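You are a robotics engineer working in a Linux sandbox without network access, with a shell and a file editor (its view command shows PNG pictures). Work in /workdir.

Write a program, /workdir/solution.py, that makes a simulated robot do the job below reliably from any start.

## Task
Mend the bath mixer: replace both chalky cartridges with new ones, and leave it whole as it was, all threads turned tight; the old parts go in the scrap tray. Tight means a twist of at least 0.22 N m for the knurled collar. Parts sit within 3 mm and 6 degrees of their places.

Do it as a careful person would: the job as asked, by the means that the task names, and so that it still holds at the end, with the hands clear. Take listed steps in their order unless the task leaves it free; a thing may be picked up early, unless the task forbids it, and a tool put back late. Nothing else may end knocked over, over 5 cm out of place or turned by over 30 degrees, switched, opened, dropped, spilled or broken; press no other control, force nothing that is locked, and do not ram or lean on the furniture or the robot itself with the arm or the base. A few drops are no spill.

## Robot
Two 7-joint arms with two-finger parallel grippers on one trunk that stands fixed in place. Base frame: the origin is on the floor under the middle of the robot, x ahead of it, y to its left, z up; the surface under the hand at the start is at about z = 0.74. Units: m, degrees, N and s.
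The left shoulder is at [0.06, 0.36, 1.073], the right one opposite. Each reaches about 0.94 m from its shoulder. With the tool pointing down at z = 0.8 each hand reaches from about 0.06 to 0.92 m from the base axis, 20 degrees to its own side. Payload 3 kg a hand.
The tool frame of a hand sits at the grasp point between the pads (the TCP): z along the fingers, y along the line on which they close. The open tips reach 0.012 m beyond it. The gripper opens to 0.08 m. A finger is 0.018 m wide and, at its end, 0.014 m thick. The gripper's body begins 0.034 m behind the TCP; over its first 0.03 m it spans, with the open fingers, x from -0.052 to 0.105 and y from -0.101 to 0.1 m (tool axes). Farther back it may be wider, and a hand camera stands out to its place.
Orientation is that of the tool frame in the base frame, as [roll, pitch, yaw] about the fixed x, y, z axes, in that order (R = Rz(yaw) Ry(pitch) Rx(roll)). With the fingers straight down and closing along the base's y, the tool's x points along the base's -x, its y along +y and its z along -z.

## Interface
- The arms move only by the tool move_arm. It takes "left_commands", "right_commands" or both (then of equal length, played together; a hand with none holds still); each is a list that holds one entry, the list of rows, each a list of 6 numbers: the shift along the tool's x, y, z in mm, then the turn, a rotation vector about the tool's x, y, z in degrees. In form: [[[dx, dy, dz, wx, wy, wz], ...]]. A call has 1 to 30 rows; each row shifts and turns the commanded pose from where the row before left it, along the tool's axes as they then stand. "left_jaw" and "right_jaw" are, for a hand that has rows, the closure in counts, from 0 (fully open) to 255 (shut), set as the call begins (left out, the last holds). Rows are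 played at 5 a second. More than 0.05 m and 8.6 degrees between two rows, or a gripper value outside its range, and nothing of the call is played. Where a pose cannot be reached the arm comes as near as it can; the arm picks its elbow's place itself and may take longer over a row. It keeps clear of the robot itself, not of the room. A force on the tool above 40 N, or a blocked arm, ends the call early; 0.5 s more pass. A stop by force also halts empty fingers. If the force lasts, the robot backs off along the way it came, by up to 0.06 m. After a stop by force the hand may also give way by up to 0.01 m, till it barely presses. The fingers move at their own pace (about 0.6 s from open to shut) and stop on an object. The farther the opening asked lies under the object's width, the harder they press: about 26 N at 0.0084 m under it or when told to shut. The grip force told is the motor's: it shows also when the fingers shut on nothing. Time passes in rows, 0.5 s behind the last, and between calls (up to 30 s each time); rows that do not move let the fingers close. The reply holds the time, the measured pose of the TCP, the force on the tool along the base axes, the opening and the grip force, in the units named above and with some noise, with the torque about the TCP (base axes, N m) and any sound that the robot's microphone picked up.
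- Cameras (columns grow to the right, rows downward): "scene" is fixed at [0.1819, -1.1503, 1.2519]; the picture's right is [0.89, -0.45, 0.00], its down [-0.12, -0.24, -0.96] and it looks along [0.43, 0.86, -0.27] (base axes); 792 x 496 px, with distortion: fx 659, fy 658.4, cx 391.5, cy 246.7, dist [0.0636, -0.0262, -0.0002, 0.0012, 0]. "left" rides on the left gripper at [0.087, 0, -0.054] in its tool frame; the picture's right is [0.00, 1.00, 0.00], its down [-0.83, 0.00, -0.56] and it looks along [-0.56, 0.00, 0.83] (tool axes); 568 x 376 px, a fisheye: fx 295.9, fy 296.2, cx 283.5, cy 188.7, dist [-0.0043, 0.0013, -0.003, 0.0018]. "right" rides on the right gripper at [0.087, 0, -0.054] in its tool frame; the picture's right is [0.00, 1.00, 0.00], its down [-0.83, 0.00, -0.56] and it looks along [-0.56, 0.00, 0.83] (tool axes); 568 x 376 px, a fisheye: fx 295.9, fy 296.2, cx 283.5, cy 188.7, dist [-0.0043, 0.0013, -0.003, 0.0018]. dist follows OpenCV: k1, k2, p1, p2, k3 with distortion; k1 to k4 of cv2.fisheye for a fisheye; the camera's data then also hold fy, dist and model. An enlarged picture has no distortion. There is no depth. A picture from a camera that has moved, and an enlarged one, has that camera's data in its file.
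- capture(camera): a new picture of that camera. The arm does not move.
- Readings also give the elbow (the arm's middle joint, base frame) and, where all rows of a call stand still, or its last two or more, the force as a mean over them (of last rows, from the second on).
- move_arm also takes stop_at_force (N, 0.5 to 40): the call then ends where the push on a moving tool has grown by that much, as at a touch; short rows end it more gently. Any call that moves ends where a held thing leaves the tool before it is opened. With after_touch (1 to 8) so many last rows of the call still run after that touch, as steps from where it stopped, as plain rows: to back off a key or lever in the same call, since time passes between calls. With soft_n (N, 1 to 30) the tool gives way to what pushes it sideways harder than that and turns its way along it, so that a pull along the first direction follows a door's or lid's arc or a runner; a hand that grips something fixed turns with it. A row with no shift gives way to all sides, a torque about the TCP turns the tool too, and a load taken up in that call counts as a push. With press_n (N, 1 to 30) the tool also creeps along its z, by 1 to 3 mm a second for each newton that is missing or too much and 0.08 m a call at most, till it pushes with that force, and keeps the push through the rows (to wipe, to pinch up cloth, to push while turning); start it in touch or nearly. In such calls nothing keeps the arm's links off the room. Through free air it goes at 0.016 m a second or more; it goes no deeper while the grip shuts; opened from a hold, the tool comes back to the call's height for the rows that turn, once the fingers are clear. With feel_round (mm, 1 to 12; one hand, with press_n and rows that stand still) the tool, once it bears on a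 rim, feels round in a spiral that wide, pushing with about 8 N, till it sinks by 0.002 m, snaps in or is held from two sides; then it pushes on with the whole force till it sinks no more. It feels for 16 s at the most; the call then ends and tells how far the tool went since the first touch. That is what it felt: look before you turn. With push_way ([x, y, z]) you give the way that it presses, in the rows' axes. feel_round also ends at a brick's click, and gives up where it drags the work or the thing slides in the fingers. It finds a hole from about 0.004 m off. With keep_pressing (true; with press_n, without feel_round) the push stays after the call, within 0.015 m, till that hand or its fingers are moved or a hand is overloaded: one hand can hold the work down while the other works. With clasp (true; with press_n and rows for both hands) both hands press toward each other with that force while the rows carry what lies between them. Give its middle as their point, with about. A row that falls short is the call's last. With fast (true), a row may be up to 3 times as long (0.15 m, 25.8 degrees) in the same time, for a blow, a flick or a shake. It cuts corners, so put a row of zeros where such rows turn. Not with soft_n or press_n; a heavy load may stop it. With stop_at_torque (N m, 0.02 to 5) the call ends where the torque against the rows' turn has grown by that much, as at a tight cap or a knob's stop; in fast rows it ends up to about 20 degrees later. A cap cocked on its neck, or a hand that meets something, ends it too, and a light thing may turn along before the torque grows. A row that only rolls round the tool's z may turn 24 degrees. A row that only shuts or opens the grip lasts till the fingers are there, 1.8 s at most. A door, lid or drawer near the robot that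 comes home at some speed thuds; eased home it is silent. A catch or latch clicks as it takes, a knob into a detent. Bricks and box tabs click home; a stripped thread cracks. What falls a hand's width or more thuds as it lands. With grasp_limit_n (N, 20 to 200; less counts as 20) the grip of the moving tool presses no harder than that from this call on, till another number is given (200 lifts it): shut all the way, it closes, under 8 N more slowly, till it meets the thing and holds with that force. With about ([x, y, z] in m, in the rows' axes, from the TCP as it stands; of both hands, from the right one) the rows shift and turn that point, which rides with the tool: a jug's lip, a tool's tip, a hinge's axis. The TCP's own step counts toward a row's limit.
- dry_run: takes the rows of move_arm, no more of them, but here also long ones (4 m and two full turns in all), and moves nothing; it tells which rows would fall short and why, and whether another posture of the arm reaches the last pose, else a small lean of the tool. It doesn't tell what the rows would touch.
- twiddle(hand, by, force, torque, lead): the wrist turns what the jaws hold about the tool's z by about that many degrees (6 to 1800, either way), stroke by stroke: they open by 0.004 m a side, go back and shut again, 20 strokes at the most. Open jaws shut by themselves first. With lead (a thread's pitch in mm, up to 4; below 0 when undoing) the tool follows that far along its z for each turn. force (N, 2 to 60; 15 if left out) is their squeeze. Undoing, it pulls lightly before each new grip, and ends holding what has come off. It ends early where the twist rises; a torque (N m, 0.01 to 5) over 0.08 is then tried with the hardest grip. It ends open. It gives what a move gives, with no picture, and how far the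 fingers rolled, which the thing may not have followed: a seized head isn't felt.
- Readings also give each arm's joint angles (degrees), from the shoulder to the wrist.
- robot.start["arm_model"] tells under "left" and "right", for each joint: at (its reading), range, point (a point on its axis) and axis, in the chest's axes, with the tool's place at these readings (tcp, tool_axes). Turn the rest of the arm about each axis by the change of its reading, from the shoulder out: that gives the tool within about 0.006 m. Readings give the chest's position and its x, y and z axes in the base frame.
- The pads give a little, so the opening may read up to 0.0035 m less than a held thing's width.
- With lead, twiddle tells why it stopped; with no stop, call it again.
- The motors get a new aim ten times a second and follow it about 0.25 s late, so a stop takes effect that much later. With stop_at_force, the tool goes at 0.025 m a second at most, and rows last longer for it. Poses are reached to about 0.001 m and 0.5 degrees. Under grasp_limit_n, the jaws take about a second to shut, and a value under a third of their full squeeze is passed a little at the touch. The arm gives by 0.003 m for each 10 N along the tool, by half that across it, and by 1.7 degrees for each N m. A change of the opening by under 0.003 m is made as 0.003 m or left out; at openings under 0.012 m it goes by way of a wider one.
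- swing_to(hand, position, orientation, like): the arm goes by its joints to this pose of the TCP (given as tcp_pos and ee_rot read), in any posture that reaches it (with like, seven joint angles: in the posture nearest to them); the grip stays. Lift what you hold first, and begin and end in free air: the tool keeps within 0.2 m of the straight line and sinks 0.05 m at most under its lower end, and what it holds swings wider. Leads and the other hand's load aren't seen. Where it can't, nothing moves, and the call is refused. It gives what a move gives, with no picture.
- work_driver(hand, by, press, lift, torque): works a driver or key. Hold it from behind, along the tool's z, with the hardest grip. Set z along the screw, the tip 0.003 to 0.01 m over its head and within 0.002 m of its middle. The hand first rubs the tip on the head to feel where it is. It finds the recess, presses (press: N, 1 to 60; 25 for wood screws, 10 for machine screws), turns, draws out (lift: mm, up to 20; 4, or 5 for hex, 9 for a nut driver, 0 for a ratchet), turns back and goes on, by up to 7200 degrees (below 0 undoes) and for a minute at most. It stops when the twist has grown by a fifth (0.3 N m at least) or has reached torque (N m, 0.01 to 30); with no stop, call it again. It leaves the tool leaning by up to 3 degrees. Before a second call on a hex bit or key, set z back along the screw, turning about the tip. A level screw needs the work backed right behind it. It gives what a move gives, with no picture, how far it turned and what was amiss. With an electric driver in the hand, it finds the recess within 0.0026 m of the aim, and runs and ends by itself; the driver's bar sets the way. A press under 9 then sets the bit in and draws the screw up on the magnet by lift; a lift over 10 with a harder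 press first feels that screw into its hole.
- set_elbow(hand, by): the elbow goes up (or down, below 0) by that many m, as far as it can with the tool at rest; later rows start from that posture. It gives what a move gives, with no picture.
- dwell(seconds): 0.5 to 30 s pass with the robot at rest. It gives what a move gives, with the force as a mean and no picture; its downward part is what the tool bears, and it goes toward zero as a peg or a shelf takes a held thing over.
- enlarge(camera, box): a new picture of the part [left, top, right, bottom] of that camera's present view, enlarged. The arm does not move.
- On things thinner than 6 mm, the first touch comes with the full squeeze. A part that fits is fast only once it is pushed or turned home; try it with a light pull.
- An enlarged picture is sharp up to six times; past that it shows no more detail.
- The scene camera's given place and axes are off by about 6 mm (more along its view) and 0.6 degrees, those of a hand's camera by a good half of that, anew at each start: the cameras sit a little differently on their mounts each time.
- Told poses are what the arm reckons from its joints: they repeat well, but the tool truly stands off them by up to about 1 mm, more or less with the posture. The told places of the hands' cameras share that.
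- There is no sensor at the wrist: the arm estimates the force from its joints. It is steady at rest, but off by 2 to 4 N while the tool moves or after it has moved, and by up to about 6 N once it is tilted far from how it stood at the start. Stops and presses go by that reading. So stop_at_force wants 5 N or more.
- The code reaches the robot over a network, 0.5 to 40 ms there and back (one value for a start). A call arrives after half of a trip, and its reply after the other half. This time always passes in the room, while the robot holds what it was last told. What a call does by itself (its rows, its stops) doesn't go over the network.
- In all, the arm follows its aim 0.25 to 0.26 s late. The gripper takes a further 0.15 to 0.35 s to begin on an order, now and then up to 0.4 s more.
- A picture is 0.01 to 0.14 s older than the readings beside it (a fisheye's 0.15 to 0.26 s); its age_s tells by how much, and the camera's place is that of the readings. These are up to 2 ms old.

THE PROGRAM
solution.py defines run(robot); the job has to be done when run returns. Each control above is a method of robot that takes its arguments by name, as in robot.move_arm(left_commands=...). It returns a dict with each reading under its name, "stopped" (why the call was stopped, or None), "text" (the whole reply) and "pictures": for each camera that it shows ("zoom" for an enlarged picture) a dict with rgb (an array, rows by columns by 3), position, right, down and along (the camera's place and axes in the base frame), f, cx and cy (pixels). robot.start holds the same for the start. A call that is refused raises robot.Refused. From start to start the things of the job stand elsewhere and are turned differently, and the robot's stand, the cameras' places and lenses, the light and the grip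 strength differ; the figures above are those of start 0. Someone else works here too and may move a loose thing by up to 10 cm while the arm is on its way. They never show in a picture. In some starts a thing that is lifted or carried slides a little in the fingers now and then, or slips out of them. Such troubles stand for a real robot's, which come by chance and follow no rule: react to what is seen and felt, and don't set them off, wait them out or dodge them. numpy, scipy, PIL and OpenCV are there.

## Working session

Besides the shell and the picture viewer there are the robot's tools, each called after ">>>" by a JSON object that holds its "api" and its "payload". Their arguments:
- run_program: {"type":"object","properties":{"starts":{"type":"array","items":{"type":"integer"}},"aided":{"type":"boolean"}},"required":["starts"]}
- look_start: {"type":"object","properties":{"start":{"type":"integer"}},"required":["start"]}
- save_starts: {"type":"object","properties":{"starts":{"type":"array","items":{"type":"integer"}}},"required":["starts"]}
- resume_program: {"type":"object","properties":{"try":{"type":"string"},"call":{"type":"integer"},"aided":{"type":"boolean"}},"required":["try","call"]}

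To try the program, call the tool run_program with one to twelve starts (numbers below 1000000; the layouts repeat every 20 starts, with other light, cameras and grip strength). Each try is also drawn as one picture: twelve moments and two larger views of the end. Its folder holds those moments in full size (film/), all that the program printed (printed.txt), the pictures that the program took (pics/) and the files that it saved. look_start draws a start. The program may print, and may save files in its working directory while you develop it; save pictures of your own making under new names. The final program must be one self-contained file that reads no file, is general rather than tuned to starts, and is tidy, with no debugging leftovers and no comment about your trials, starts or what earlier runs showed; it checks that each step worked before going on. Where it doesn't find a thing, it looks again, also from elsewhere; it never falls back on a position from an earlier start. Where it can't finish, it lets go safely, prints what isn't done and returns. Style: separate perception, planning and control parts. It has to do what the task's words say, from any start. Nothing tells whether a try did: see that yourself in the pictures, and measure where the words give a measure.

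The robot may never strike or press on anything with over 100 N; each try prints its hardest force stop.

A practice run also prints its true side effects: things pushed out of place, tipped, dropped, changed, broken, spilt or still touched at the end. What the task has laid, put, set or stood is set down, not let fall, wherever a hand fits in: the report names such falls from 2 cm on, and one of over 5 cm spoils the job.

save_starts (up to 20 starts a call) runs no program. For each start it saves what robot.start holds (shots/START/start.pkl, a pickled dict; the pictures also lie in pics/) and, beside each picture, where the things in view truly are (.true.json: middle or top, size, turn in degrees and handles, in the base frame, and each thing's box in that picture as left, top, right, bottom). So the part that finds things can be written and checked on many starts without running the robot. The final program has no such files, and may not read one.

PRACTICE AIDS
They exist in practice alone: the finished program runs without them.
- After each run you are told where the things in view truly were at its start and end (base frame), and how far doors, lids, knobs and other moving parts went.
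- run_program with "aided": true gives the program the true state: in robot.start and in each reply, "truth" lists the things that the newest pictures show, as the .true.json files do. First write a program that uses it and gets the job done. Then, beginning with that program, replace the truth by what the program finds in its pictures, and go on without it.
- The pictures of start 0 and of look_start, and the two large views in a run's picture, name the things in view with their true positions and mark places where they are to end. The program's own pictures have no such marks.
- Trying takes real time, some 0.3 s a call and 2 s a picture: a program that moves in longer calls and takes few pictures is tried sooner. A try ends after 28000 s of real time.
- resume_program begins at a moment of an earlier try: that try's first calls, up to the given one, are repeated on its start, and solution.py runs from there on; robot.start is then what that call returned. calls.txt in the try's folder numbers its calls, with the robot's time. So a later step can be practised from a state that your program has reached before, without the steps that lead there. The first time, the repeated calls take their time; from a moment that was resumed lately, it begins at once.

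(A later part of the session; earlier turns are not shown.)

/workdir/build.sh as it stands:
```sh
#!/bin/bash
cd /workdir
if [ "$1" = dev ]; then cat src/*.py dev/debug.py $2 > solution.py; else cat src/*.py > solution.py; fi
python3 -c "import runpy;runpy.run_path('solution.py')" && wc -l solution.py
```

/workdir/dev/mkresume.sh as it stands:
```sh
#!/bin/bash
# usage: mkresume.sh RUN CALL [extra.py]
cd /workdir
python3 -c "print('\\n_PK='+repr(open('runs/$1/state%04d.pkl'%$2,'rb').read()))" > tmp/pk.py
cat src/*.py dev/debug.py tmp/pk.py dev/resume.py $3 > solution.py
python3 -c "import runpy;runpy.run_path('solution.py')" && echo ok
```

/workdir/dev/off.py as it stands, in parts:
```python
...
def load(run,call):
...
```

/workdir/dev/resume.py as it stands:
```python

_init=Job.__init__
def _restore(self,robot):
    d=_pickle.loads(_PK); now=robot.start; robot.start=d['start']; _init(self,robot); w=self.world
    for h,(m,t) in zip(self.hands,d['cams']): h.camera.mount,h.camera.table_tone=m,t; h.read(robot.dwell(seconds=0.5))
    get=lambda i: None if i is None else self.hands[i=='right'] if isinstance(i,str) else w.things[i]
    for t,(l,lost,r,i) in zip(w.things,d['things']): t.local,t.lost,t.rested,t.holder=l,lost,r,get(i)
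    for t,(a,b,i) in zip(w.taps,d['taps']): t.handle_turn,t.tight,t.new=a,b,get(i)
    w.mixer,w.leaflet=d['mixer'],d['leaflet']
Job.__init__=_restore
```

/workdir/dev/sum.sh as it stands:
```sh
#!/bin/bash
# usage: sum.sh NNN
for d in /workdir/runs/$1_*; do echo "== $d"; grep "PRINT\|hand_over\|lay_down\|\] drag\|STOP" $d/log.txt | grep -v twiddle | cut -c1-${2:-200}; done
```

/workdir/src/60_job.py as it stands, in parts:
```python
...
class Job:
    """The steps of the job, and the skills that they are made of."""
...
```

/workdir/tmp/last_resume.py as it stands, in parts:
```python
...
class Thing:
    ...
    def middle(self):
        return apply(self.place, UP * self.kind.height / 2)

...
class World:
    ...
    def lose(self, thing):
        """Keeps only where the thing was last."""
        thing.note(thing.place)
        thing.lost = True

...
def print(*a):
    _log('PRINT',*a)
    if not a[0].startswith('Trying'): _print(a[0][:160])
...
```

```bash
cd /workdir && ls runs/047_start564 | head; cat runs/047_start564/printed.txt | head -20; sed -n 295,400p runs/047_start564/calls.txt | tr '\n' ';'; echo; cat dev/debug.py
```

```text
calls.txt
film
film.png
pics
printed.txt
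solution.py
Trying again, as the new cartridge slipped out.
Trying again, as no hand finds a way to move the new cartridge.
Trying again, as no hand finds a way to move the new cartridge.
Trying again, as no hand finds a way to move the new cartridge.
Trying again, as no hand finds a way to move the new cartridge.
Trying again, as no hand finds a way to move the new cartridge.
Trying again, as no hand finds a way to move the new cartridge.
Trying again, as no hand finds a way to move the new cartridge.
Taking stock, as the new cartridge did not get to its place.
Trying again, as no hand finds a way to move the new cartridge.
Trying again, as no hand finds a way to move the new cartridge.
Trying again, as no hand finds a way to move the new cartridge.
Trying again, as no hand finds a way to move the new cartridge.
Trying again, as no hand finds a way to move the new cartridge.
Trying again, as no hand finds a way to move the new cartridge.
Trying again, as no hand finds a way to move the new cartridge.
Trying again, as no hand finds a way to move the new cartridge.
Trying again, as no hand finds a way to move the new cartridge.
Trying again, as no hand finds a way to move the new cartridge.
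Taking stock, as the new cartridge did not get to its place.
295 678.5 s move_arm;296 678.5 s enlarge;297 679.0 s capture;298 679.2 s enlarge;299 681.4 s move_arm;300 682.5 s move_arm;301 683.6 s move_arm;302 684.7 s move_arm;303 685.8 s move_arm;304 685.8 s enlarge;305 688.2 s move_arm;306 689.8 s move_arm;307 690.7 s move_arm;308 690.7 s enlarge;309 693.3 s move_arm;310 696.3 s move_arm;311 696.3 s dry_run;312 702.8 s move_arm;313 704.1 s move_arm;314 705.0 s move_arm;315 705.0 s capture;316 707.6 s move_arm;317 707.6 s enlarge;318 709.1 s move_arm;319 712.4 s move_arm;320 714.3 s move_arm;321 716.0 s move_arm;322 716.0 s enlarge;323 716.6 s dry_run;324 716.7 s dry_run;325 717.6 s move_arm;326 719.1 s move_arm;327 719.1 s dry_run;328 720.8 s move_arm;329 723.9 s move_arm;330 724.8 s move_arm;331 724.8 s capture;332 725.0 s enlarge;333 738.1 s enlarge;334 753.4 s enlarge;335 764.1 s enlarge;336 772.2 s dry_run;337 775.4 s move_arm;338 777.1 s move_arm;339 777.1 s capture;340 777.2 s enlarge;341 785.9 s dry_run;342 785.9 s dry_run;343 787.4 s move_arm;344 789.7 s move_arm;345 790.6 s move_arm;346 790.6 s capture;347 793.0 s move_arm;348 793.0 s enlarge;349 794.7 s move_arm;350 797.8 s move_arm;351 798.9 s move_arm;352 800.0 s move_arm;353 801.1 s move_arm;354 802.4 s move_arm;355 803.5 s move_arm;356 806.7 s move_arm;357 808.4 s move_arm;358 808.4 s dry_run;359 809.9 s move_arm;360 812.8 s move_arm;361 813.7 s move_arm;362 813.7 s capture;363 813.9 s enlarge;364 823.2 s dry_run;365 823.2 s dry_run;366 825.1 s move_arm;367 826.0 s move_arm;368 826.0 s capture;369 828.6 s move_arm;370 828.6 s enlarge;371 831.1 s move_arm;372 834.2 s move_arm;373 835.3 s move_arm;374 836.4 s move_arm;375 837.5 s move_arm;376 838.6 s move_arm;377 841.7 s move_arm;378 843.6 s move_arm;379 843.6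 s dry_run;380 845.1 s move_arm;381 848.2 s move_arm;382 849.1 s move_arm;383 849.2 s capture;384 849.4 s enlarge;385 860.1 s dry_run;386 861.0 s move_arm;387 861.9 s move_arm;388 861.9 s capture;389 862.1 s enlarge;390 872.5 s dry_run;391 873.4 s move_arm;392 873.4 s capture;393 873.5 s enlarge;394 883.4 s dry_run;395 884.3 s move_arm;396 884.3 s capture;397 884.4 s enlarge;398 894.2 s dry_run;399 895.1 s move_arm;400 895.1 s capture;


# ---------------- development add-on ----------------
import time as _time, os as _os, pickle as _pickle
np.set_printoptions(precision=4, suppress=True, linewidth=170)
_T0=_time.time(); _state={'n':0,'t':0,'truth':[],'calls':0,'k':0}
_print=print
def _log(*a):
    with open('log.txt','a') as f: _print(f"[{_state['calls']} t{_state['t']:.0f}]",*a,file=f)
def print(*a):
    _log('PRINT',*a)
    if not a[0].startswith('Trying'): _print(a[0][:160])
class _Robot:
    def __init__(s,r): s._r=r; s.start=r.start; s.Refused=r.Refused
    def __getattr__(s,name):
        f=getattr(s._r,name)
        def call(**kw):
            rep=f(**kw); _state['calls']+=1; _state['t']=rep.get('t',_state['t'])
            if rep.get('truth'): _state['truth']=rep['truth']
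            extra=[l.replace('the force on the tool changed by as much as was asked; the commanded pose now lies on the row\'s line, as far along as the tool got','force') for l in rep['text'].split('\n') if not l.startswith(("left_","right_","chest","t:","stops so far")) and "joints allow" not in l]
            if name in('move_arm','twiddle'):
                side=kw.get('hand') or ('left' if 'left_commands' in kw else 'right')
                opts={k:v for k,v in kw.items() if not k.endswith('commands') and k not in('push_way','hand')}
                if rep['stopped'] or extra or name=='twiddle' or set(opts)-{side+'_jaw'} or _VERBOSE:
                    _log('  ',name,side,opts,'p',rep[side+'_tcp_pos'],rep[side+'_ee_rot'],'F',rep[side+'_ft_force'],'T',rep[side+'_wrist_torque'],'w',rep[side+'_gripper_width'],'g',rep[side+'_gripper_force'],'STOP' if rep['stopped'] else '',extra)
            if name=='dry_run' and 'short' in rep['text']: _log('   dry',rep['text'][:150])
            return rep
        return call
_VERBOSE=False
_fit=fit
def fit(view,solids,guesses,reach,doubt,blockers=(),pivot=None):
    t=_time.process_time(); s=_fit(view,solids,guesses,reach,doubt,blockers,pivot)
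    import sys; who=sys._getframe(1); who=who.f_back if who.f_code.co_name=='fit_resting' else who; thing=who.f_locals.get('thing') or who.f_locals.get('part') or who.f_locals.get('tap')
    g=min(guesses,key=lambda g:np.abs(g-s.place).sum()); _state['k']+=1
    mid=s.place[:3,3] if thing is None else apply(s.place,UP*thing.kind.height/2)
    tr=[x for x in _state['truth'] if 'centre' in x and np.linalg.norm(np.array(x['centre'])-mid)<0.012] if thing is not None and thing.kind is not PILLARS else []
    err=min([(mid-np.array(x['centre']))*1000 for x in tr],key=np.linalg.norm).round(1) if tr else ''
    _log(f"  fit{_state['k']}",who.f_code.co_name,getattr(thing,'name',''),f"sup {s.support:.2f}",s.place[:3,3],f"tilt {angle_between(s.place[:3,2],UP):.1f} yaw {heading(s.place[:3,0]):.0f} moved",((s.place[:3,3]-g[:3,3])*1000).round(1),'err',err,f"{_time.process_time()-t:.1f}s")
    im=view.rgb.copy(); o=Outline(view,Body(solids,s.place),blockers,spacing=5)
    for u in o.pixels: cv2.circle(im,(int(round(u[0]*16)),int(round(u[1]*16))),10,(0,255,0) if s.good else (255,0,0),-1,cv2.LINE_AA,4)
    cv2.putText(im,f"{_state['k']} {who.f_code.co_name} {getattr(thing,'name','')} {s.support:.2f}",(3,14),0,0.5,(255,0,255),1,cv2.LINE_AA)
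    cv2.imwrite(f"fit{_state['k']:03d}.jpg",im[...,::-1],[cv2.IMWRITE_JPEG_QUALITY,85])
    return s
def _trace(cls,name,after=None):
    f=getattr(cls,name)
    def g(self,*a,**k):
        names=[getattr(x,'name',None) or getattr(x,'side',None) for x in a]
        _log(name,[n for n in names if n]); r=f(self,*a,**k)
        if after: after(self,a,r)
        return r
    setattr(cls,name,g)
def _yl(hand,tool):
    y,l=hand.reach.split(tool); return f"{hand.side} {tool[:3,3]} yaw {y:.0f} lean {np.linalg.norm(l):.0f}"
_trace(Job,'plan',lambda s,a,r:_log('   ->',_yl(r.hand,r.tool),r.grasp and r.grasp.height,round(r.opening,3),r.drag))
for _n in ('measure_tap','pick','stand','fit_on','tighten','release','find_again','inspect','regrip','hand_over','lay_down','drag'): _trace(Job,_n)
_trace(Sight,'take_stock',lambda s,a,r:_log('   lost',[t.name for t in s.world.things if t.lost],'strays',[b.place[:2,3] for b in s.world.strays],'leaflet',s.world.leaflet is not None))
_trace(Camera,'calibrate',lambda s,a,r:_log('   mount',s.mount[:3,3]*1000,Rotation.from_matrix(s.mount[:3,:3]).as_rotvec(degrees=True),'tap',r,'res',[((apply(v.told@s.mount@inverse(v.place)@p,UP*0.09)-UP*0.09-r)*1000).round(1).tolist() for v,p in a[0]]))
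def _save(job):
    w=job.world; idx=lambda t: None if t is None else t.side if isinstance(t,Hand) else w.things.index(t)
    d={'things':[(t.local,t.lost,t.rested,idx(t.holder)) for t in w.things],'taps':[(t.handle_turn,t.tight,idx(t.new)) for t in w.taps],
       'mixer':w.mixer,'leaflet':w.leaflet,'cams':[(h.camera.mount,h.camera.table_tone) for h in job.hands],
       'start':{k:({s:{a:(np.zeros((*b.shape[:2],0),np.uint8) if a=='rgb' else b) for a,b in p.items()} for s,p in v.items()} if k=='pictures' else v) for k,v in job.robot.start.items() if k!='truth'}}
    _pickle.dump(d,open(f"state{_state['calls']:04d}.pkl",'wb'))
def _saving(name):
    f=getattr(Job,name)
    def g(self,*a): _save(self); return f(self,*a)
    setattr(Job,name,g)
for _n in ('advance','find_again','tighten'): _saving(_n)
_run=run
def run(robot):
    _run(_Robot(robot)); _log('end cpu',_time.process_time(),'real',_time.time()-_T0,'rss',__import__('resource').getrusage(0).ru_maxrss/1024)
```

```bash
cd /workdir && ./build.sh dev && awk 'length>120' src/*.py
```

```text
2285 solution.py
```

>>> {"api": "run_program", "payload": {"starts": [564]}}

```text
start 564: the program ran to its end; ended at 1472 s after 699 calls; force stops 0; side effects: none; picture: runs/048_start564/film.png
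truly, at the start (base frame, m): brass cartridge middle [0.795, 0.141, 0.772], turned 57.0 degrees; hot tap handle middle [0.73, 0.145, 0.863], turned -90.0 degrees; brass cartridge middle [0.602, 0.247, 0.772], turned -115.0 degrees; cold tap handle middle [0.73, -0.005, 0.863], turned -90.0 degrees; knurled collar middle [0.73, 0.145, 0.821], turned -90.0 degrees; knurled collar middle [0.73, -0.005, 0.821], turned -90.0 degrees; chalky cartridge middle [0.73, 0.145, 0.832], turned -90.0 degrees; chalky cartridge middle [0.73, -0.005, 0.832], turned -90.0 degrees; scrap tray top [0.735, -0.216, 0.744], turned -75.0 degrees; spares block middle [0.74, 0.34, 0.749], turned -90.0 degrees; scrap tray middle [0.735, -0.216, 0.752], turned -75.0 degrees; leaflet middle [0.955, 0.17, 0.873], turned -94.0 degrees
truly, at the end (base frame, m): brass cartridge middle [0.73, -0.004, 0.832], turned 27.0 degrees; hot tap handle middle [0.73, 0.145, 0.862], turned -90.0 degrees; brass cartridge middle [0.73, 0.145, 0.832], turned -116.0 degrees; cold tap handle middle [0.73, -0.005, 0.862], turned -90.0 degrees; knurled collar middle [0.73, 0.145, 0.821], turned -41.0 degrees; knurled collar middle [0.73, -0.005, 0.821], turned -151.0 degrees; chalky cartridge middle [0.707, -0.199, 0.776], turned -119.0 degrees; chalky cartridge middle [0.757, -0.213, 0.776], turned -89.0 degrees; scrap tray top [0.736, -0.216, 0.744], turned -75.0 degrees
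The mixer is mended.
```

```bash
cd /workdir && dev/sum.sh 048; ls runs/048_start564/state*; grep -n "plan \['new" -A3 runs/048_start564/log.txt | head -20; diff <(awk '{print $1,$4}' runs/048_start564/calls.txt | head -330) <(awk '{print $1,$4}' runs/047_start564/calls.txt | head -330) | head -20
```

```text
== /workdir/runs/048_start564
[699 t1472] PRINT The mixer is mended.
runs/048_start564/state0108.pkl
runs/048_start564/state0136.pkl
runs/048_start564/state0168.pkl
runs/048_start564/state0213.pkl
runs/048_start564/state0260.pkl
runs/048_start564/state0286.pkl
runs/048_start564/state0315.pkl
runs/048_start564/state0370.pkl
runs/048_start564/state0421.pkl
runs/048_start564/state0465.pkl
runs/048_start564/state0508.pkl
runs/048_start564/state0545.pkl
runs/048_start564/state0590.pkl
runs/048_start564/state0635.pkl
208:[315 t699] plan ['new cartridge']
209-[318 t705]    -> left [0.801  0.1425 0.7825] yaw 30 lean 0 0.0425 0.042 None
210-[318 t705] pick ['new cartridge']
211-[321 t714] take_stock ['left']
--
224:[370 t771] plan ['new cartridge']
225-[371 t771]    -> left [0.596  0.2496 0.7825] yaw 0 lean 0 0.0425 0.042 None
226-[371 t771] pick ['new cartridge']
227-[374 t780] take_stock ['left']
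117,118c117,118
< 117 move_arm
< 118 move_arm
---
> 117 enlarge
> 118 dry_run
122c122
< 122 dry_run
---
> 122 capture
125,126c125,126
< 125 enlarge
< 126 capture
---
> 125 move_arm
> 126 move_arm
128c128
< 128 move_arm
---
> 128 enlarge
```

```bash
cd /workdir && cat > exp/lostfar.py <<'EOF'

_restore2=Job.__init__
def _lose_far(self,robot):
    _restore2(self,robot); w=self.world
    part=max(w.spares,key=lambda s:s.middle[0]); w.lose(part)
Job.__init__=_lose_far
EOF
dev/mkresume.sh 048_start564 315 exp/lostfar.py
```

```text
ok
```

>>> {"api": "resume_program", "payload": {"try": "047_start564", "call": 382}}

```text
start 564: the program ran to its end; ended at 2148 s after 1098 calls; force stops 0; side effects: none; picture: runs/049_start564/film.png
truly, at the start (base frame, m): brass cartridge middle [0.795, 0.141, 0.772], turned 57.0 degrees; hot tap handle middle [0.73, 0.145, 0.863], turned -90.0 degrees; brass cartridge middle [0.602, 0.247, 0.772], turned -115.0 degrees; cold tap handle middle [0.73, -0.005, 0.863], turned -90.0 degrees; knurled collar middle [0.73, 0.145, 0.821], turned -90.0 degrees; knurled collar middle [0.73, -0.005, 0.821], turned -90.0 degrees; chalky cartridge middle [0.73, 0.145, 0.832], turned -90.0 degrees; chalky cartridge middle [0.73, -0.005, 0.832], turned -90.0 degrees; scrap tray top [0.735, -0.216, 0.744], turned -75.0 degrees; spares block middle [0.74, 0.34, 0.749], turned -90.0 degrees; scrap tray middle [0.735, -0.216, 0.752], turned -75.0 degrees; leaflet middle [0.955, 0.17, 0.873], turned -94.0 degrees
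truly, at the end (base frame, m): brass cartridge middle [0.48, -0.221, 0.772], turned 122.0 degrees; hot tap handle middle [0.5, 0.2, 0.757], turned -135.0 degrees; brass cartridge middle [0.729, 0.145, 0.832], turned 50.0 degrees; cold tap handle middle [0.539, -0.079, 0.757], turned -45.0 degrees; knurled collar middle [0.521, 0.319, 0.75], turned -28.0 degrees; knurled collar middle [0.42, -0.08, 0.75], turned -145.0 degrees; chalky cartridge middle [0.713, -0.222, 0.776], turned -122.0 degrees; chalky cartridge middle [0.756, -0.213, 0.776], turned -90.0 degrees; scrap tray top [0.735, -0.216, 0.744], turned -75.0 degrees
Taking stock, as the new cartridge did not get to its place.
Taking stock, as the new cartridge did not get to its place.
Taking stock, as the new cartridge did not get to its place.
The hot tap has no collar in its place.
The hot tap has no handle in its place.
The hot collar has not been tightened.
The cold tap has no new cartridge in its
```

```bash
cd /workdir && cp final_047.py solution.py && dev/sum.sh 049 | head -60; grep -v "   lost\|dry\|move_arm" runs/049_start564/log.txt | head -120 | cut -c1-190
```

```text
== /workdir/runs/049_start564
[29 t920] lay_down ['left', 'new cartridge']
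[35 t936]    move_arm left {'stop_at_force': 6} p [0.3729, 0.1814, 0.7635] [-171.0, 0.0, -176.9] F [1.8, -0.7, 2.1] T [-0.11, 0.48, -0.1] w 0.0632 g 33.2 STOP ['stopped in row 29 (left hand): force']
[52 t967]    move_arm left {} p [0.3759, 0.2007, 0.7752] [179.8, -0.2, -108.7] F [0.5, -1.1, 0.3] T [-0.24, 0.2, 0.15] w 0.0 g 26.0 STOP ['stopped in row 6 (left hand): the held thing left the tool; t
[52 t967] PRINT Trying again, as the new cartridge slipped out.
[71 t1003] hand_over ['left', 'new cartridge', 'right']
[313 t1264] PRINT Taking stock, as the new cartridge did not get to its place.
[329 t1288]    move_arm left {} p [0.6022, 0.2482, 0.8193] [-179.7, 0.2, 179.7] F [-0.6, 0.8, 0.2] T [-0.07, 0.02, 0.0] w 0.0 g 26.7 STOP ['stopped in row 2 (left hand): the held thing left the tool; 
[329 t1288] PRINT Trying again, as the new cartridge slipped out.
[349 t1319] hand_over ['left', 'new cartridge', 'right']
[591 t1613]    move_arm right {} p [0.4786, -0.219, 0.8202] [179.9, -0.4, 180.0] F [-0.4, 0.4, -0.7] T [-0.25, -0.14, 0.03] w 0.0 g 26.5 STOP ['stopped in row 3 (right hand): the held thing left the t
[591 t1613] PRINT Trying again, as the new cartridge slipped out.
[619 t1642]    move_arm right {} p [0.48, -0.2267, 0.8213] [-179.8, -0.4, -150.0] F [0.3, 0.6, 0.8] T [-0.18, 0.01, 0.0] w 0.0 g 26.7 STOP ['stopped in row 2 (right hand): the held thing left the tool
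[619 t1642] PRINT Trying again, as the new cartridge slipped out.
[761 t1790] PRINT Taking stock, as the new cartridge did not get to its place.
[1096 t2142] PRINT Taking stock, as the new cartridge did not get to its place.
[1098 t2148] PRINT The hot tap has no collar in its place.
[2 t851] find_again ['new cartridge']
[5 t854] take_stock ['left']
[7 t854]   fit1 recognise new cartridge sup 0.17 [0.8063 0.1094 0.74  ] tilt 0.2 yaw -0 moved [ 1.6 14.6 -0. ] err  0.5s
[7 t854]   fit2 recognise new cartridge sup 0.56 [0.8168 0.1201 0.7487] tilt 81.1 yaw -102 moved [ 5.4 -5.5 -0.9] err  4.4s
[7 t854]   fit3 recognise new cartridge sup 0.56 [0.8168 0.1201 0.7486] tilt 81.1 yaw -102 moved [ 0.1 -0.  -0.1] err  0.6s
[7 t854]   fit4 recognise new cartridge sup 0.27 [0.7801 0.1138 0.7838] tilt 135.0 yaw 172 moved [-2.2 15.7 -3.6] err  8.4s
[8 t854]   fit5 recognise new cartridge sup 0.22 [0.7184 0.2844 0.7569] tilt 0.6 yaw 0 moved [-11.3 -16.3  -1.1] err  0.4s
[8 t854]   fit6 recognise new cartridge sup 0.23 [0.7293 0.2987 0.7786] tilt 106.1 yaw -125 moved [17.6 23.4  0.9] err  3.7s
[8 t854]   fit7 recognise new cartridge sup 0.26 [0.7282 0.2733 0.7874] tilt 136.1 yaw -150 moved [ 17.9 -15.6  -0. ] err  6.7s
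[9 t854]   fit8 recognise new cartridge sup 0.20 [0.7181 0.3296 0.7577] tilt 0.2 yaw -0 moved [-11.5 -21.1  -0.3] err  0.3s
[9 t854]   fit9 recognise new cartridge sup 0.23 [0.7297 0.2994 0.7777] tilt 104.9 yaw -118 moved [ 14.4 -23.8   0. ] err  3.4s
[9 t854]   fit10 recognise new cartridge sup 0.24 [0.734 0.305 0.769] tilt 112.0 yaw -125 moved [ 21.5 -21.5   1.7] err  5.6s
[12 t893] take_stock ['left']
[14 t893]   fit11 recognise new cartridge sup 0.14 [0.8071 0.1078 0.7398] tilt 0.2 yaw 0 moved [ 1.4 14.7 -0.2] err  0.4s
[14 t893]   fit12 recognise new cartridge sup 0.63 [0.8169 0.1208 0.7493] tilt 80.6 yaw -102 moved [ 4.6 -3.3 -0.3] err  4.3s
[14 t893] plan ['new cartridge']
[15 t893]    -> left [0.8034 0.0915 0.7636] yaw 4 lean 9 None 0.078 None
[15 t893] pick ['new cartridge']
[18 t905] take_stock ['left']
[21 t908]   fit13 check new cartridge sup 0.62 [0.8172 0.1212 0.7498] tilt 80.4 yaw -102 moved [0.3 0.5 0.4] err  1.1s
[29 t920] lay_down ['left', 'new cartridge']
[36 t937] release ['left', 'new cartridge']
[40 t941]   fit14 check new cartridge sup 0.64 [0.3797 0.2116 0.7503] tilt 80.3 yaw -108 moved [-10.    1.2   0. ] err  1.0s
[40 t941] plan ['new cartridge']
[41 t941]    -> left [0.3759 0.2004 0.7555] yaw 71 lean 0 0.012 0.043 None
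[41 t941] pick ['new cartridge']
[44 t949] take_stock ['left']
[46 t949]   fit15 recognise new cartridge sup 0.22 [0.3704 0.1723 0.7397] tilt 0.2 yaw 0 moved [-0.2 -8.4 -0.3] err  0.5s
[46 t949]   fit16 recognise new cartridge sup 0.67 [0.3796 0.2113 0.7487] tilt 80.6 yaw -110 moved [-1.8  0.8 -0.9] err  5.2s
[48 t958]   fit17 check new cartridge sup 0.68 [0.38   0.212  0.7498] tilt 80.4 yaw -110 moved [0.3 0.7 0.4] err  1.0s
[52 t967] PRINT Trying again, as the new cartridge slipped out.
[52 t967] find_again ['new cartridge']
[56 t974] take_stock ['left']
[58 t974]   fit18 recognise new cartridge sup 0.15 [0.3686 0.1766 0.7405] tilt 0.2 yaw -0 moved [-1.7 -6.9  0.5] err  0.5s
[58 t974]   fit19 recognise new cartridge sup 0.62 [0.3817 0.2097 0.748 ] tilt 80.9 yaw -109 moved [ 0.5 -3.6 -1.6] err  5.1s
[58 t974] plan ['new cartridge']
[59 t974]    -> left [0.378  0.1984 0.7572] yaw 72 lean 12 0.012 0.043 None
[59 t974] pick ['new cartridge']
[61 t984] take_stock ['left']
[63 t984]   fit20 recognise new cartridge sup 0.23 [0.3726 0.1715 0.7397] tilt 0.5 yaw -0 moved [-0.3 -9.1 -0.3] err  0.5s
[63 t984]   fit21 recognise new cartridge sup 0.68 [0.3815 0.2102 0.7483] tilt 80.9 yaw -109 moved [-2.2 -0.1 -1.3] err  5.1s
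[65 t993]   fit22 check new cartridge sup 0.67 [0.382  0.2101 0.7498] tilt 80.7 yaw -109 moved [ 0.4 -0.   0.2] err  1.0s
[71 t1003]   fit23 check_grip new cartridge sup 0.73 [0.3819 0.211  0.7704] tilt 80.6 yaw -109 moved [-0.5 -0.1  0.3] err  0.5s
[71 t1003] hand_over ['left', 'new cartridge', 'right']
[77 t1009]   fit24 check_grip new cartridge sup 0.77 [0.4497 0.0066 0.7993] tilt 46.4 yaw -89 moved [-0.   0.6 -0.5] err  0.5s
[85 t1026]   fit25 check_grip new cartridge sup 0.72 [0.4491 0.005  0.8002] tilt 47.1 yaw -89 moved [-0.5 -1.3  0.6] err  0.5s
[97 t1037]   fit26 check_grip new cartridge sup 0.78 [ 0.4794 -0.2197  0.7782] tilt 0.4 yaw -180 moved [-0.4 -0.3  0. ] err  0.5s
[97 t1037] take_stock ['right']
[98 t1037] stand ['right', 'new cartridge']
[104 t1044]   fit27 check_grip new cartridge sup 0.78 [ 0.4793 -0.2201  0.741 ] tilt 0.4 yaw 180 moved [-0.4 -0.  -0. ] err  0.5s
[104 t1044] release ['right', 'new cartridge']
[108 t1049]   fit28 check new cartridge sup 0.81 [ 0.4789 -0.2197  0.7413] tilt 0.1 yaw 180 moved [-0.4  0.4  1.3] err  0.5s
[108 t1049] plan ['new cartridge']
[111 t1054]    -> right [ 0.4789 -0.2197  0.7825] yaw 0 lean 0 0.0425 0.042 None
[111 t1054] pick ['new cartridge']
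[113 t1059] take_stock ['right']
[116 t1062]   fit29 check new cartridge sup 0.81 [ 0.4793 -0.2204  0.7408] tilt 0.0 yaw 180 moved [ 0.3 -0.7  0.8] err  0.5s
[121 t1070]   fit30 check_grip new cartridge sup 0.80 [ 0.479  -0.2202  0.7608] tilt 0.7 yaw -180 moved [0.1 0.5 1.1] err  0.5s
[130 t1072]   fit31 check_grip new cartridge sup 0.78 [ 0.4795 -0.2203  0.7784] tilt 0.1 yaw -180 moved [-0.2  0.6 -0.1] err  0.5s
[130 t1072] take_stock ['right']
[131 t1072] stand ['right', 'new cartridge']
[137 t1078]   fit32 check_grip new cartridge sup 0.78 [ 0.4798 -0.2204  0.741 ] tilt 0.3 yaw 180 moved [0.2 0.4 0. ] err  0.5s
[137 t1078] release ['right', 'new cartridge']
[141 t1084]   fit33 check new cartridge sup 0.81 [ 0.4797 -0.2204  0.7407] tilt 0.0 yaw 180 moved [-0.1  0.1  0.7] err  0.5s
[141 t1084] plan ['new cartridge']
[144 t1088]    -> right [ 0.4797 -0.2204  0.7825] yaw 0 lean 0 0.0425 0.042 None
[144 t1088] pick ['new cartridge']
[146 t1094] take_stock ['right']
[149 t1096]   fit34 check new cartridge sup 0.82 [ 0.4803 -0.2214  0.7402] tilt 0.0 yaw -180 moved [ 0.6 -1.   0.2] err  0.5s
[155 t1106]   fit35 check_grip new cartridge sup 0.80 [ 0.4796 -0.2207  0.7616] tilt 1.1 yaw -180 moved [-0.6  0.6  1.2] err  0.5s
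[164 t1108]   fit36 check_grip new cartridge sup 0.77 [ 0.4797 -0.2202  0.7776] tilt 0.3 yaw 180 moved [0.  0.7 0.2] err  0.5s
[164 t1108] take_stock ['right']
[165 t1108] stand ['right', 'new cartridge']
[171 t1114]   fit37 check_grip new cartridge sup 0.78 [ 0.4796 -0.2201  0.7418] tilt 0.6 yaw -180 moved [-0.2  0.3  0. ] err  0.5s
[171 t1114] release ['right', 'new cartridge']
[175 t1120]   fit38 check new cartridge sup 0.81 [ 0.4795 -0.2202  0.7406] tilt 0.0 yaw -180 moved [-0.1 -0.1  0.6] err  0.5s
[175 t1120] plan ['new cartridge']
[178 t1124]    -> right [ 0.4795 -0.2202  0.7825] yaw 0 lean 0 0.0425 0.042 None
[178 t1124] pick ['new cartridge']
[180 t1130] take_stock ['right']
[183 t1132]   fit39 check new cartridge sup 0.81 [ 0.4793 -0.2204  0.7403] tilt 0.0 yaw -180 moved [-0.2 -0.2  0.3] err  0.5s
[190 t1142]   fit40 check_grip new cartridge sup 0.80 [ 0.4789 -0.2204  0.7612] tilt 0.9 yaw -180 moved [0.4 0.4 1.5] err  0.5s
[199 t1144]   fit41 check_grip new cartridge sup 0.77 [ 0.4796 -0.2199  0.7777] tilt 0.2 yaw -180 moved [-0.2  0.4 -0.2] err  0.5s
[199 t1144] take_stock ['right']
[200 t1144] stand ['right', 'new cartridge']
[206 t1151]   fit42 check_grip new cartridge sup 0.78 [ 0.4801 -0.2199  0.7412] tilt 0.3 yaw 180 moved [ 0.2  0.5 -0.2] err  0.5s
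[206 t1151] release ['right', 'new cartridge']
[210 t1156]   fit43 check new cartridge sup 0.81 [ 0.4799 -0.2194  0.7407] tilt 0.1 yaw -180 moved [-0.3  0.5  0.7] err  0.6s
[210 t1156] plan ['new cartridge']
[213 t1160]    -> right [ 0.4799 -0.2194  0.7825] yaw 0 lean 0 0.0425 0.042 None
[213 t1160] pick ['new cartridge']
[215 t1166] take_stock ['right']
[218 t1168]   fit44 check new cartridge sup 0.81 [ 0.4801 -0.2206  0.7406] tilt 0.0 yaw -180 moved [ 0.3 -1.2  0.6] err  0.6s
[223 t1177]   fit45 check_grip new cartridge sup 0.80 [ 0.4799 -0.2203  0.7611] tilt 1.0 yaw -180 moved [-0.4  0.4  1.3] err  0.5s
[232 t1178]   fit46 check_grip new cartridge sup 0.78 [ 0.48   -0.2198  0.778 ] tilt 0.3 yaw -180 moved [-0.1  0.4 -0. ] err  0.5s
[232 t1178] take_stock ['right']
[233 t1178] stand ['right', 'new cartridge']
[239 t1185]   fit47 check_grip new cartridge sup 0.79 [ 0.4798 -0.2203  0.7409] tilt 0.2 yaw -180 moved [0.3 0.3 0.1] err  0.6s
[239 t1185] release ['right', 'new cartridge']
[243 t1190]   fit48 check new cartridge sup 0.81 [ 0.4797 -0.2202  0.7408] tilt 0.1 yaw 180 moved [-0.2  0.   0.8] err  0.6s
[243 t1190] plan ['new cartridge']
[246 t1195]    -> right [ 0.4797 -0.2202  0.7825] yaw 0 lean 0 0.0425 0.042 None
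[246 t1195] pick ['new cartridge']
[248 t1200] take_stock ['right']
[251 t1203]   fit49 check new cartridge sup 0.81 [ 0.4802 -0.2207  0.7406] tilt 0.0 yaw 180 moved [ 0.5 -0.5  0.6] err  0.6s
[257 t1212]   fit50 check_grip new cartridge sup 0.80 [ 0.48   -0.2201  0.7612] tilt 0.7 yaw -180 moved [-0.1  0.3  1. ] err  0.5s
[266 t1214]   fit51 check_grip new cartridge sup 0.77 [ 0.4796 -0.2202  0.7777] tilt 0.3 yaw -180 moved [0.  0.2 0. ] err  0.6s
[266 t1214] take_stock ['right']
[267 t1214] stand ['right', 'new cartridge']
[273 t1221]   fit52 check_grip new cartridge sup 0.78 [ 0.4805 -0.2201  0.7411] tilt 0.3 yaw -180 moved [-0.1  0.1 -0. ] err  0.5s
[273 t1221] release ['right', 'new cartridge']
[277 t1226]   fit53 check new cartridge sup 0.81 [ 0.4805 -0.2198  0.7405] tilt 0.1 yaw -180 moved [0.  0.3 0.5] err  0.6s
[277 t1226] plan ['new cartridge']
[280 t1231]    -> right [ 0.4805 -0.2198  0.7825] yaw 0 lean 0 0.0425 0.042 None
[280 t1231] pick ['new cartridge']
[282 t1236] take_stock ['right']
[285 t1239]   fit54 check new cartridge sup 0.81 [ 0.4806 -0.2205  0.7405] tilt 0.0 yaw -180 moved [ 0.  -0.6  0.5] err  0.6s
[293 t1250]   fit55 check_grip new cartridge sup 0.80 [ 0.4811 -0.2199  0.7608] tilt 0.8 yaw -180 moved [-0.3  0.4  1.3] err  0.6s
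[302 t1252]   fit56 check_grip new cartridge sup 0.78 [ 0.4796 -0.2204  0.7774] tilt 0.2 yaw -180 moved [ 0.   0.5 -0.3] err  0.6s
[302 t1252] take_stock ['right']
```

View /workdir/runs/049_start564/film.png

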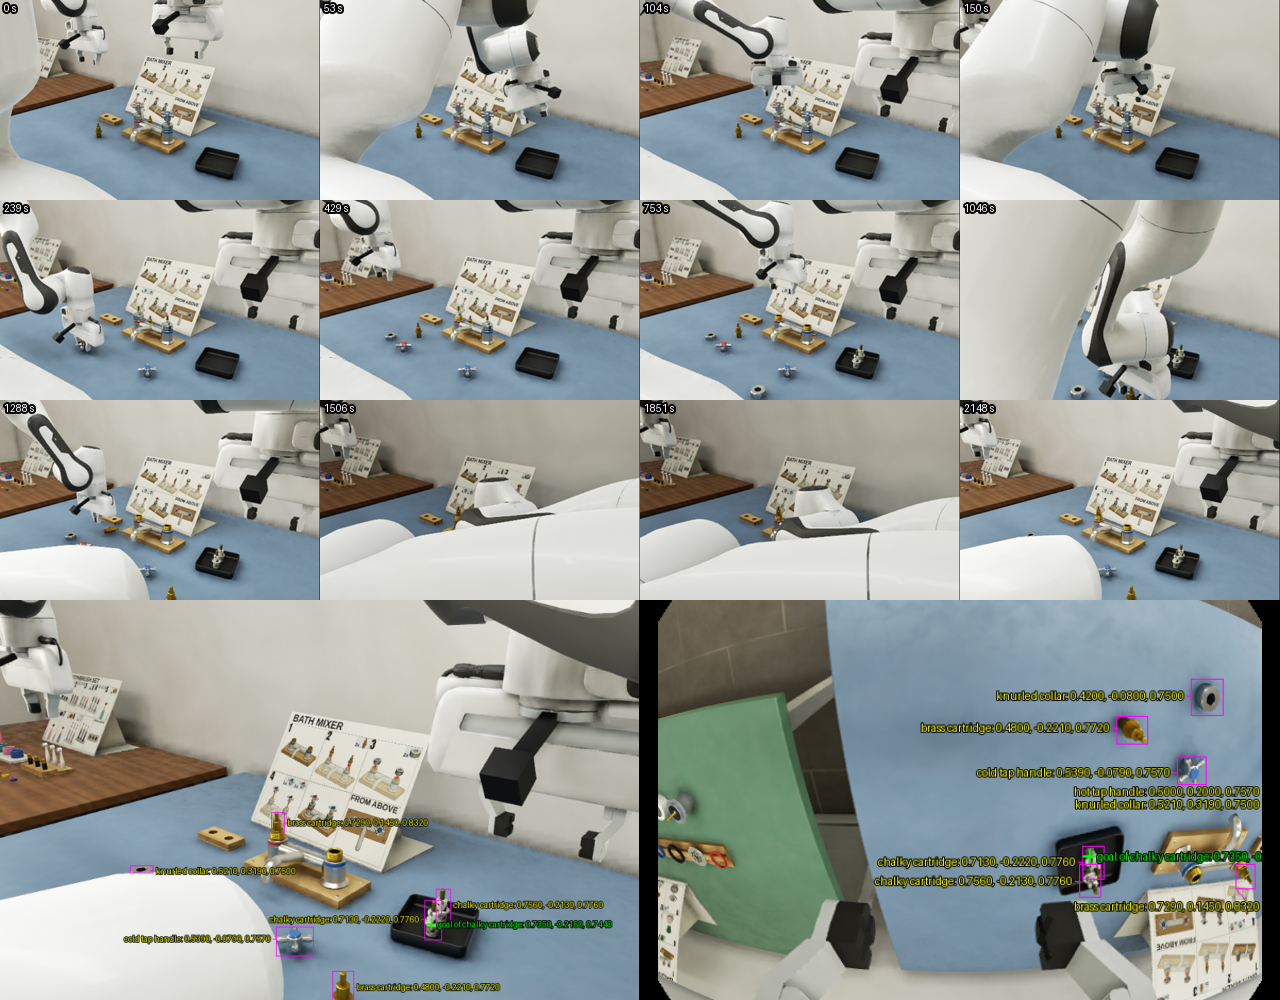

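```bash
cd /workdir && awk -F'[][ ]' '$2>=104 && $2<=146' runs/049_start564/log.txt | cut -c1-260; echo ...; awk -F'[][ ]' '$2>=305 && $2<=430' runs/049_start564/log.txt | grep -v "fit[0-9]\|  lost" | cut -c1-230 | head -70
```

```text
[104 t1044]   fit27 check_grip new cartridge sup 0.78 [ 0.4793 -0.2201  0.741 ] tilt 0.4 yaw 180 moved [-0.4 -0.  -0. ] err  0.5s
[104 t1044] release ['right', 'new cartridge']
[108 t1049]   fit28 check new cartridge sup 0.81 [ 0.4789 -0.2197  0.7413] tilt 0.1 yaw 180 moved [-0.4  0.4  1.3] err  0.5s
[108 t1049] plan ['new cartridge']
[111 t1054]    -> right [ 0.4789 -0.2197  0.7825] yaw 0 lean 0 0.0425 0.042 None
[111 t1054] pick ['new cartridge']
[113 t1059] take_stock ['right']
[114 t1059]    lost [] strays [array([0.2747, 0.202 ])] leaflet True
[116 t1062]   fit29 check new cartridge sup 0.81 [ 0.4793 -0.2204  0.7408] tilt 0.0 yaw 180 moved [ 0.3 -0.7  0.8] err  0.5s
[118 t1066]    move_arm right {'stop_at_force': 9} p [0.4795, -0.2208, 0.7824] [-179.7, -0.2, -180.0] F [0.0, 1.5, 0.4] T [-0.25, -0.08, -0.08] w 0.042 g 0.0  []
[121 t1070]   fit30 check_grip new cartridge sup 0.80 [ 0.479  -0.2202  0.7608] tilt 0.7 yaw -180 moved [0.1 0.5 1.1] err  0.5s
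[122 t1070]    dry right hand would fall short: row 2, 3 (row 2: joint 1 at its end (1 is at the shoulder); short by 0.026 m and 0.0 degrees; another posture of the arm 
[123 t1070]    dry right hand would fall short: row 2, 3 (row 2: joint 1 at its end (1 is at the shoulder); short by 0.027 m and 1.0 degrees; another posture of the arm 
[124 t1070]    dry right hand would fall short: row 2, 3 (row 2: joint 1 at its end (1 is at the shoulder); short by 0.027 m and 1.0 degrees; another posture of the arm 
[125 t1070]    dry right hand would fall short: row 2, 3 (row 2: joint 1 at its end (1 is at the shoulder); short by 0.026 m and 2.0 degrees; another posture of the arm 
[126 t1070]    dry right hand would fall short: row 2, 3 (row 2: joint 1 at its end (1 is at the shoulder); short by 0.027 m and 2.0 degrees; another posture of the arm 
[127 t1070]    dry right hand would fall short: row 2, 3 (row 2: joint 1 at its end (1 is at the shoulder); short by 0.024 m and 3.0 degrees; another posture of the arm 
[130 t1072]   fit31 check_grip new cartridge sup 0.78 [ 0.4795 -0.2203  0.7784] tilt 0.1 yaw -180 moved [-0.2  0.6 -0.1] err  0.5s
[130 t1072] take_stock ['right']
[131 t1072]    lost [] strays [array([0.2747, 0.202 ])] leaflet True
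[131 t1072] stand ['right', 'new cartridge']
[137 t1078]   fit32 check_grip new cartridge sup 0.78 [ 0.4798 -0.2204  0.741 ] tilt 0.3 yaw 180 moved [0.2 0.4 0. ] err  0.5s
[137 t1078] release ['right', 'new cartridge']
[141 t1084]   fit33 check new cartridge sup 0.81 [ 0.4797 -0.2204  0.7407] tilt 0.0 yaw 180 moved [-0.1  0.1  0.7] err  0.5s
[141 t1084] plan ['new cartridge']
[144 t1088]    -> right [ 0.4797 -0.2204  0.7825] yaw 0 lean 0 0.0425 0.042 None
[144 t1088] pick ['new cartridge']
[146 t1094] take_stock ['right']
...
[309 t1259] release ['right', 'new cartridge']
[313 t1264] PRINT Taking stock, as the new cartridge did not get to its place.
[313 t1264] plan ['new cartridge']
[316 t1269]    -> left [0.596  0.2496 0.7825] yaw 0 lean 0 0.0425 0.042 None
[316 t1269] pick ['new cartridge']
[318 t1275] take_stock ['left']
[323 t1282]    move_arm left {'stop_at_force': 9} p [0.6019, 0.2472, 0.7836] [-179.8, 0.2, 179.7] F [0.2, -1.6, 0.6] T [0.0, 0.18, -0.1] w 0.042 g 0.0  []
[328 t1287] fit_on ['left', 'new cartridge', 'hot tap']
[329 t1288]    move_arm left {} p [0.6022, 0.2482, 0.8193] [-179.7, 0.2, 179.7] F [-0.6, 0.8, 0.2] T [-0.07, 0.02, 0.0] w 0.0 g 26.7 STOP ['stopped in row 2 (left hand): the held thing left the tool; the commanded pose is now the 
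[329 t1288] PRINT Trying again, as the new cartridge slipped out.
[329 t1288] find_again ['new cartridge']
[333 t1294] take_stock ['left']
[336 t1294] plan ['new cartridge']
[337 t1294]    -> left [0.6466 0.249  0.7555] yaw -20 lean 0 0.012 0.043 None
[337 t1294] pick ['new cartridge']
[339 t1305] take_stock ['left']
[344 t1314]    move_arm left {'stop_at_force': 9} p [0.646, 0.2506, 0.7561] [-179.8, 0.2, 159.6] F [0.4, -0.8, 1.0] T [-0.02, 0.04, 0.02] w 0.0427 g 0.0  []
[349 t1319] hand_over ['left', 'new cartridge', 'right']
[358 t1337]    move_arm right {'stop_at_force': 9} p [0.4489, -0.0237, 0.8408] [-173.7, 40.9, -85.5] F [-0.5, -0.8, -0.7] T [-0.15, -0.14, -0.09] w 0.0422 g 0.1  []
[369 t1359] take_stock ['right']
[370 t1359] stand ['right', 'new cartridge']
[376 t1366] release ['right', 'new cartridge']
[380 t1371] plan ['new cartridge']
[383 t1377]    -> left [0.4795 0.0198 0.7825] yaw 0 lean 0 0.0425 0.042 None
[383 t1377] pick ['new cartridge']
[386 t1385] take_stock ['left']
[391 t1393]    move_arm left {'stop_at_force': 9} p [0.4806, 0.0185, 0.7824] [-179.9, 0.0, 179.7] F [2.0, 0.2, 1.0] T [-0.28, 0.4, -0.12] w 0.042 g 0.0  []
[396 t1397] fit_on ['left', 'new cartridge', 'hot tap']
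```

```bash
cd /workdir && python3 - <<'EOF'
import pickle,numpy as np
d=pickle.load(open('runs/048_start564/state0315.pkl','rb'))['start']
for s in ('left','right'):
    m=d['arm_model'][s]
    for a,r,p,x in zip(m['at'],m['range'],m['point'],m['axis']): print(s,a,r,p,x)
EOF
sed -n '70,135p' runs/049_start564/calls.txt | tr '\n' ';'; echo; sed -n '450,516p' runs/049_start564/calls.txt | tr '\n' ';'; echo;  grep "dry" runs/049_start564/log.txt | cut -d']' -f2 | cut -c1-110 | sed 's/short by.*//' | sort | uniq -c; grep -h "dry" runs/0[234]*/log.txt | grep -o "(row [0-9]*: [a-z 0-9]*" | sed 's/row [0-9]*//' | sort | uniq -c
```

```text
left 6.31 [-164.0, 164.0] [0.06, 0.36, 0.0] [0.0, 0.0, -1.0]
left 1.86 [-99.0, 99.0] [0.06, 0.36, 0.0] [0.1099, 0.9939, 0.0]
left 2.19 [-164.0, 164.0] [0.0702, 0.3589, 0.3158] [-0.0323, 0.0036, -0.9995]
left 119.22 [6.0, 174.0] [0.1518, 0.3467, 0.3132] [0.1477, 0.989, -0.0012]
left -0.09 [-164.0, 164.0] [0.5191, 0.2917, 0.1856] [-0.8469, 0.1272, 0.5163]
left 58.95 [-33.0, 179.0] [0.5191, 0.2917, 0.1856] [0.1486, 0.9889, 0.0002]
left 8.53 [-209.0, 119.0] [0.6061, 0.2786, 0.0785] [0.0004, -0.0002, 1.0]
right 15.64 [-164.0, 164.0] [0.06, -0.36, 0.0] [0.0, 0.0, 1.0]
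right 0.14 [-99.0, 99.0] [0.06, -0.36, 0.0] [-0.2696, 0.963, 0.0]
right 4.3 [-164.0, 164.0] [0.0608, -0.3598, 0.316] [0.0024, 0.0007, 1.0]
right 109.51 [6.0, 174.0] [0.1383, -0.3317, 0.3158] [-0.341, 0.9401, 0.0002]
right -0.01 [-164.0, 164.0] [0.5044, -0.1989, 0.2643] [0.8853, 0.3211, -0.3364]
right 70.3 [-33.0, 179.0] [0.5044, -0.1989, 0.2643] [-0.341, 0.9401, 0.0]
right 19.98 [-209.0, 119.0] [0.5872, -0.1688, 0.1574] [0.0008, 0.0003, -1.0]
70 118.3 s move_arm;71 118.3 s enlarge;72 119.3 s enlarge;73 122.5 s move_arm;74 125.6 s move_arm;75 125.6 s dry_run;76 132.1 s move_arm;77 133.8 s move_arm;78 134.7 s move_arm;79 134.7 s enlarge;80 136.0 s dry_run;81 138.5 s move_arm;82 139.4 s move_arm;83 139.4 s enlarge;84 140.6 s dry_run;85 142.7 s move_arm;86 143.6 s move_arm;87 143.6 s enlarge;88 144.8 s enlarge;89 146.8 s dry_run;90 149.4 s move_arm;91 150.3 s move_arm;92 150.3 s enlarge;93 151.4 s enlarge;94 153.3 s dry_run;95 155.8 s move_arm;96 156.7 s move_arm;97 156.7 s enlarge;98 157.8 s enlarge;99 159.8 s dry_run;100 161.3 s move_arm;101 162.2 s move_arm;102 162.2 s enlarge;103 163.5 s enlarge;104 165.7 s dry_run;105 169.2 s move_arm;106 170.2 s move_arm;107 170.2 s enlarge;108 171.2 s enlarge;109 173.2 s dry_run;110 177.3 s move_arm;111 178.2 s move_arm;112 178.2 s enlarge;113 181.1 s move_arm;114 184.2 s move_arm;115 186.1 s move_arm;116 188.2 s move_arm;117 188.2 s enlarge;118 188.8 s dry_run;119 193.3 s move_arm;120 194.2 s move_arm;121 194.2 s enlarge;122 194.8 s capture;123 196.4 s move_arm;124 197.5 s move_arm;125 198.6 s move_arm;126 199.7 s move_arm;127 200.6 s move_arm;128 200.6 s enlarge;129 203.1 s move_arm;130 204.6 s move_arm;131 205.5 s move_arm;132 205.5 s enlarge;133 208.8 s move_arm;134 211.9 s move_arm;135 211.9 s dry_run;
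450 999.2 s move_arm;451 1001.1 s move_arm;452 1002.8 s move_arm;453 1002.8 s enlarge;454 1003.6 s dry_run;455 1003.6 s dry_run;456 1004.6 s move_arm;457 1008.3 s move_arm;458 1009.2 s move_arm;459 1009.2 s enlarge;460 1014.3 s move_arm;461 1016.0 s move_arm;462 1018.9 s move_arm;463 1019.8 s move_arm;464 1021.7 s move_arm;465 1023.4 s move_arm;466 1025.9 s move_arm;467 1025.9 s enlarge;468 1028.0 s move_arm;469 1032.0 s move_arm;470 1032.1 s dry_run;471 1032.1 s dry_run;472 1032.1 s dry_run;473 1032.1 s dry_run;474 1032.1 s dry_run;475 1032.1 s dry_run;476 1032.1 s dry_run;477 1036.5 s move_arm;478 1037.4 s move_arm;479 1037.4 s enlarge;480 1037.9 s capture;481 1039.7 s move_arm;482 1040.8 s move_arm;483 1041.9 s move_arm;484 1043.0 s move_arm;485 1044.1 s move_arm;486 1044.1 s enlarge;487 1046.5 s move_arm;488 1048.0 s move_arm;489 1048.9 s move_arm;490 1048.9 s enlarge;491 1051.3 s move_arm;492 1053.6 s move_arm;493 1053.9 s dry_run;494 1058.2 s move_arm;495 1059.1 s move_arm;496 1059.1 s capture;497 1061.7 s move_arm;498 1061.7 s enlarge;499 1063.1 s move_arm;500 1066.2 s move_arm;501 1068.1 s move_arm;502 1069.8 s move_arm;503 1069.8 s enlarge;504 1070.4 s dry_run;505 1070.4 s dry_run;506 1070.4 s dry_run;507 1070.4 s dry_run;508 1070.4 s dry_run;509 1070.4 s dry_run;510 1070.4 s dry_run;511 1071.5 s move_arm;512 1071.5 s enlarge;513 1072.1 s capture;514 1073.8 s move_arm;515 1074.9 s move_arm;516 1076.0 s move_arm;
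    154     dry right hand would fall short: row 2, 3 (row 2: joint 1 at its end (1 is at the shoulder); 
      3     dry right hand would fall short: row 3, 4 (row 3: joint 1 at its end (1 is at the shoulder); 
      4     dry right hand would fall short: row 4, 5 (row 4: joint 1 at its end (1 is at the shoulder); 
      1     dry right hand would fall short: row 5, 6 (row 5: joint 1 at its end (1 is at the shoulder); 
     62 (: joint 1
    291 (: joint 1 at its end 
      5 (: joint 2
      1 (: joint 2 at its end 
      3 (: joint 4 at its end 
     98 (: joint 5
      4 (: joint 5 at its end 
      1 (: joint 6 at its end 
    170 (: the arm would meet the other arm
      1 (: the arm would meet the robot
```

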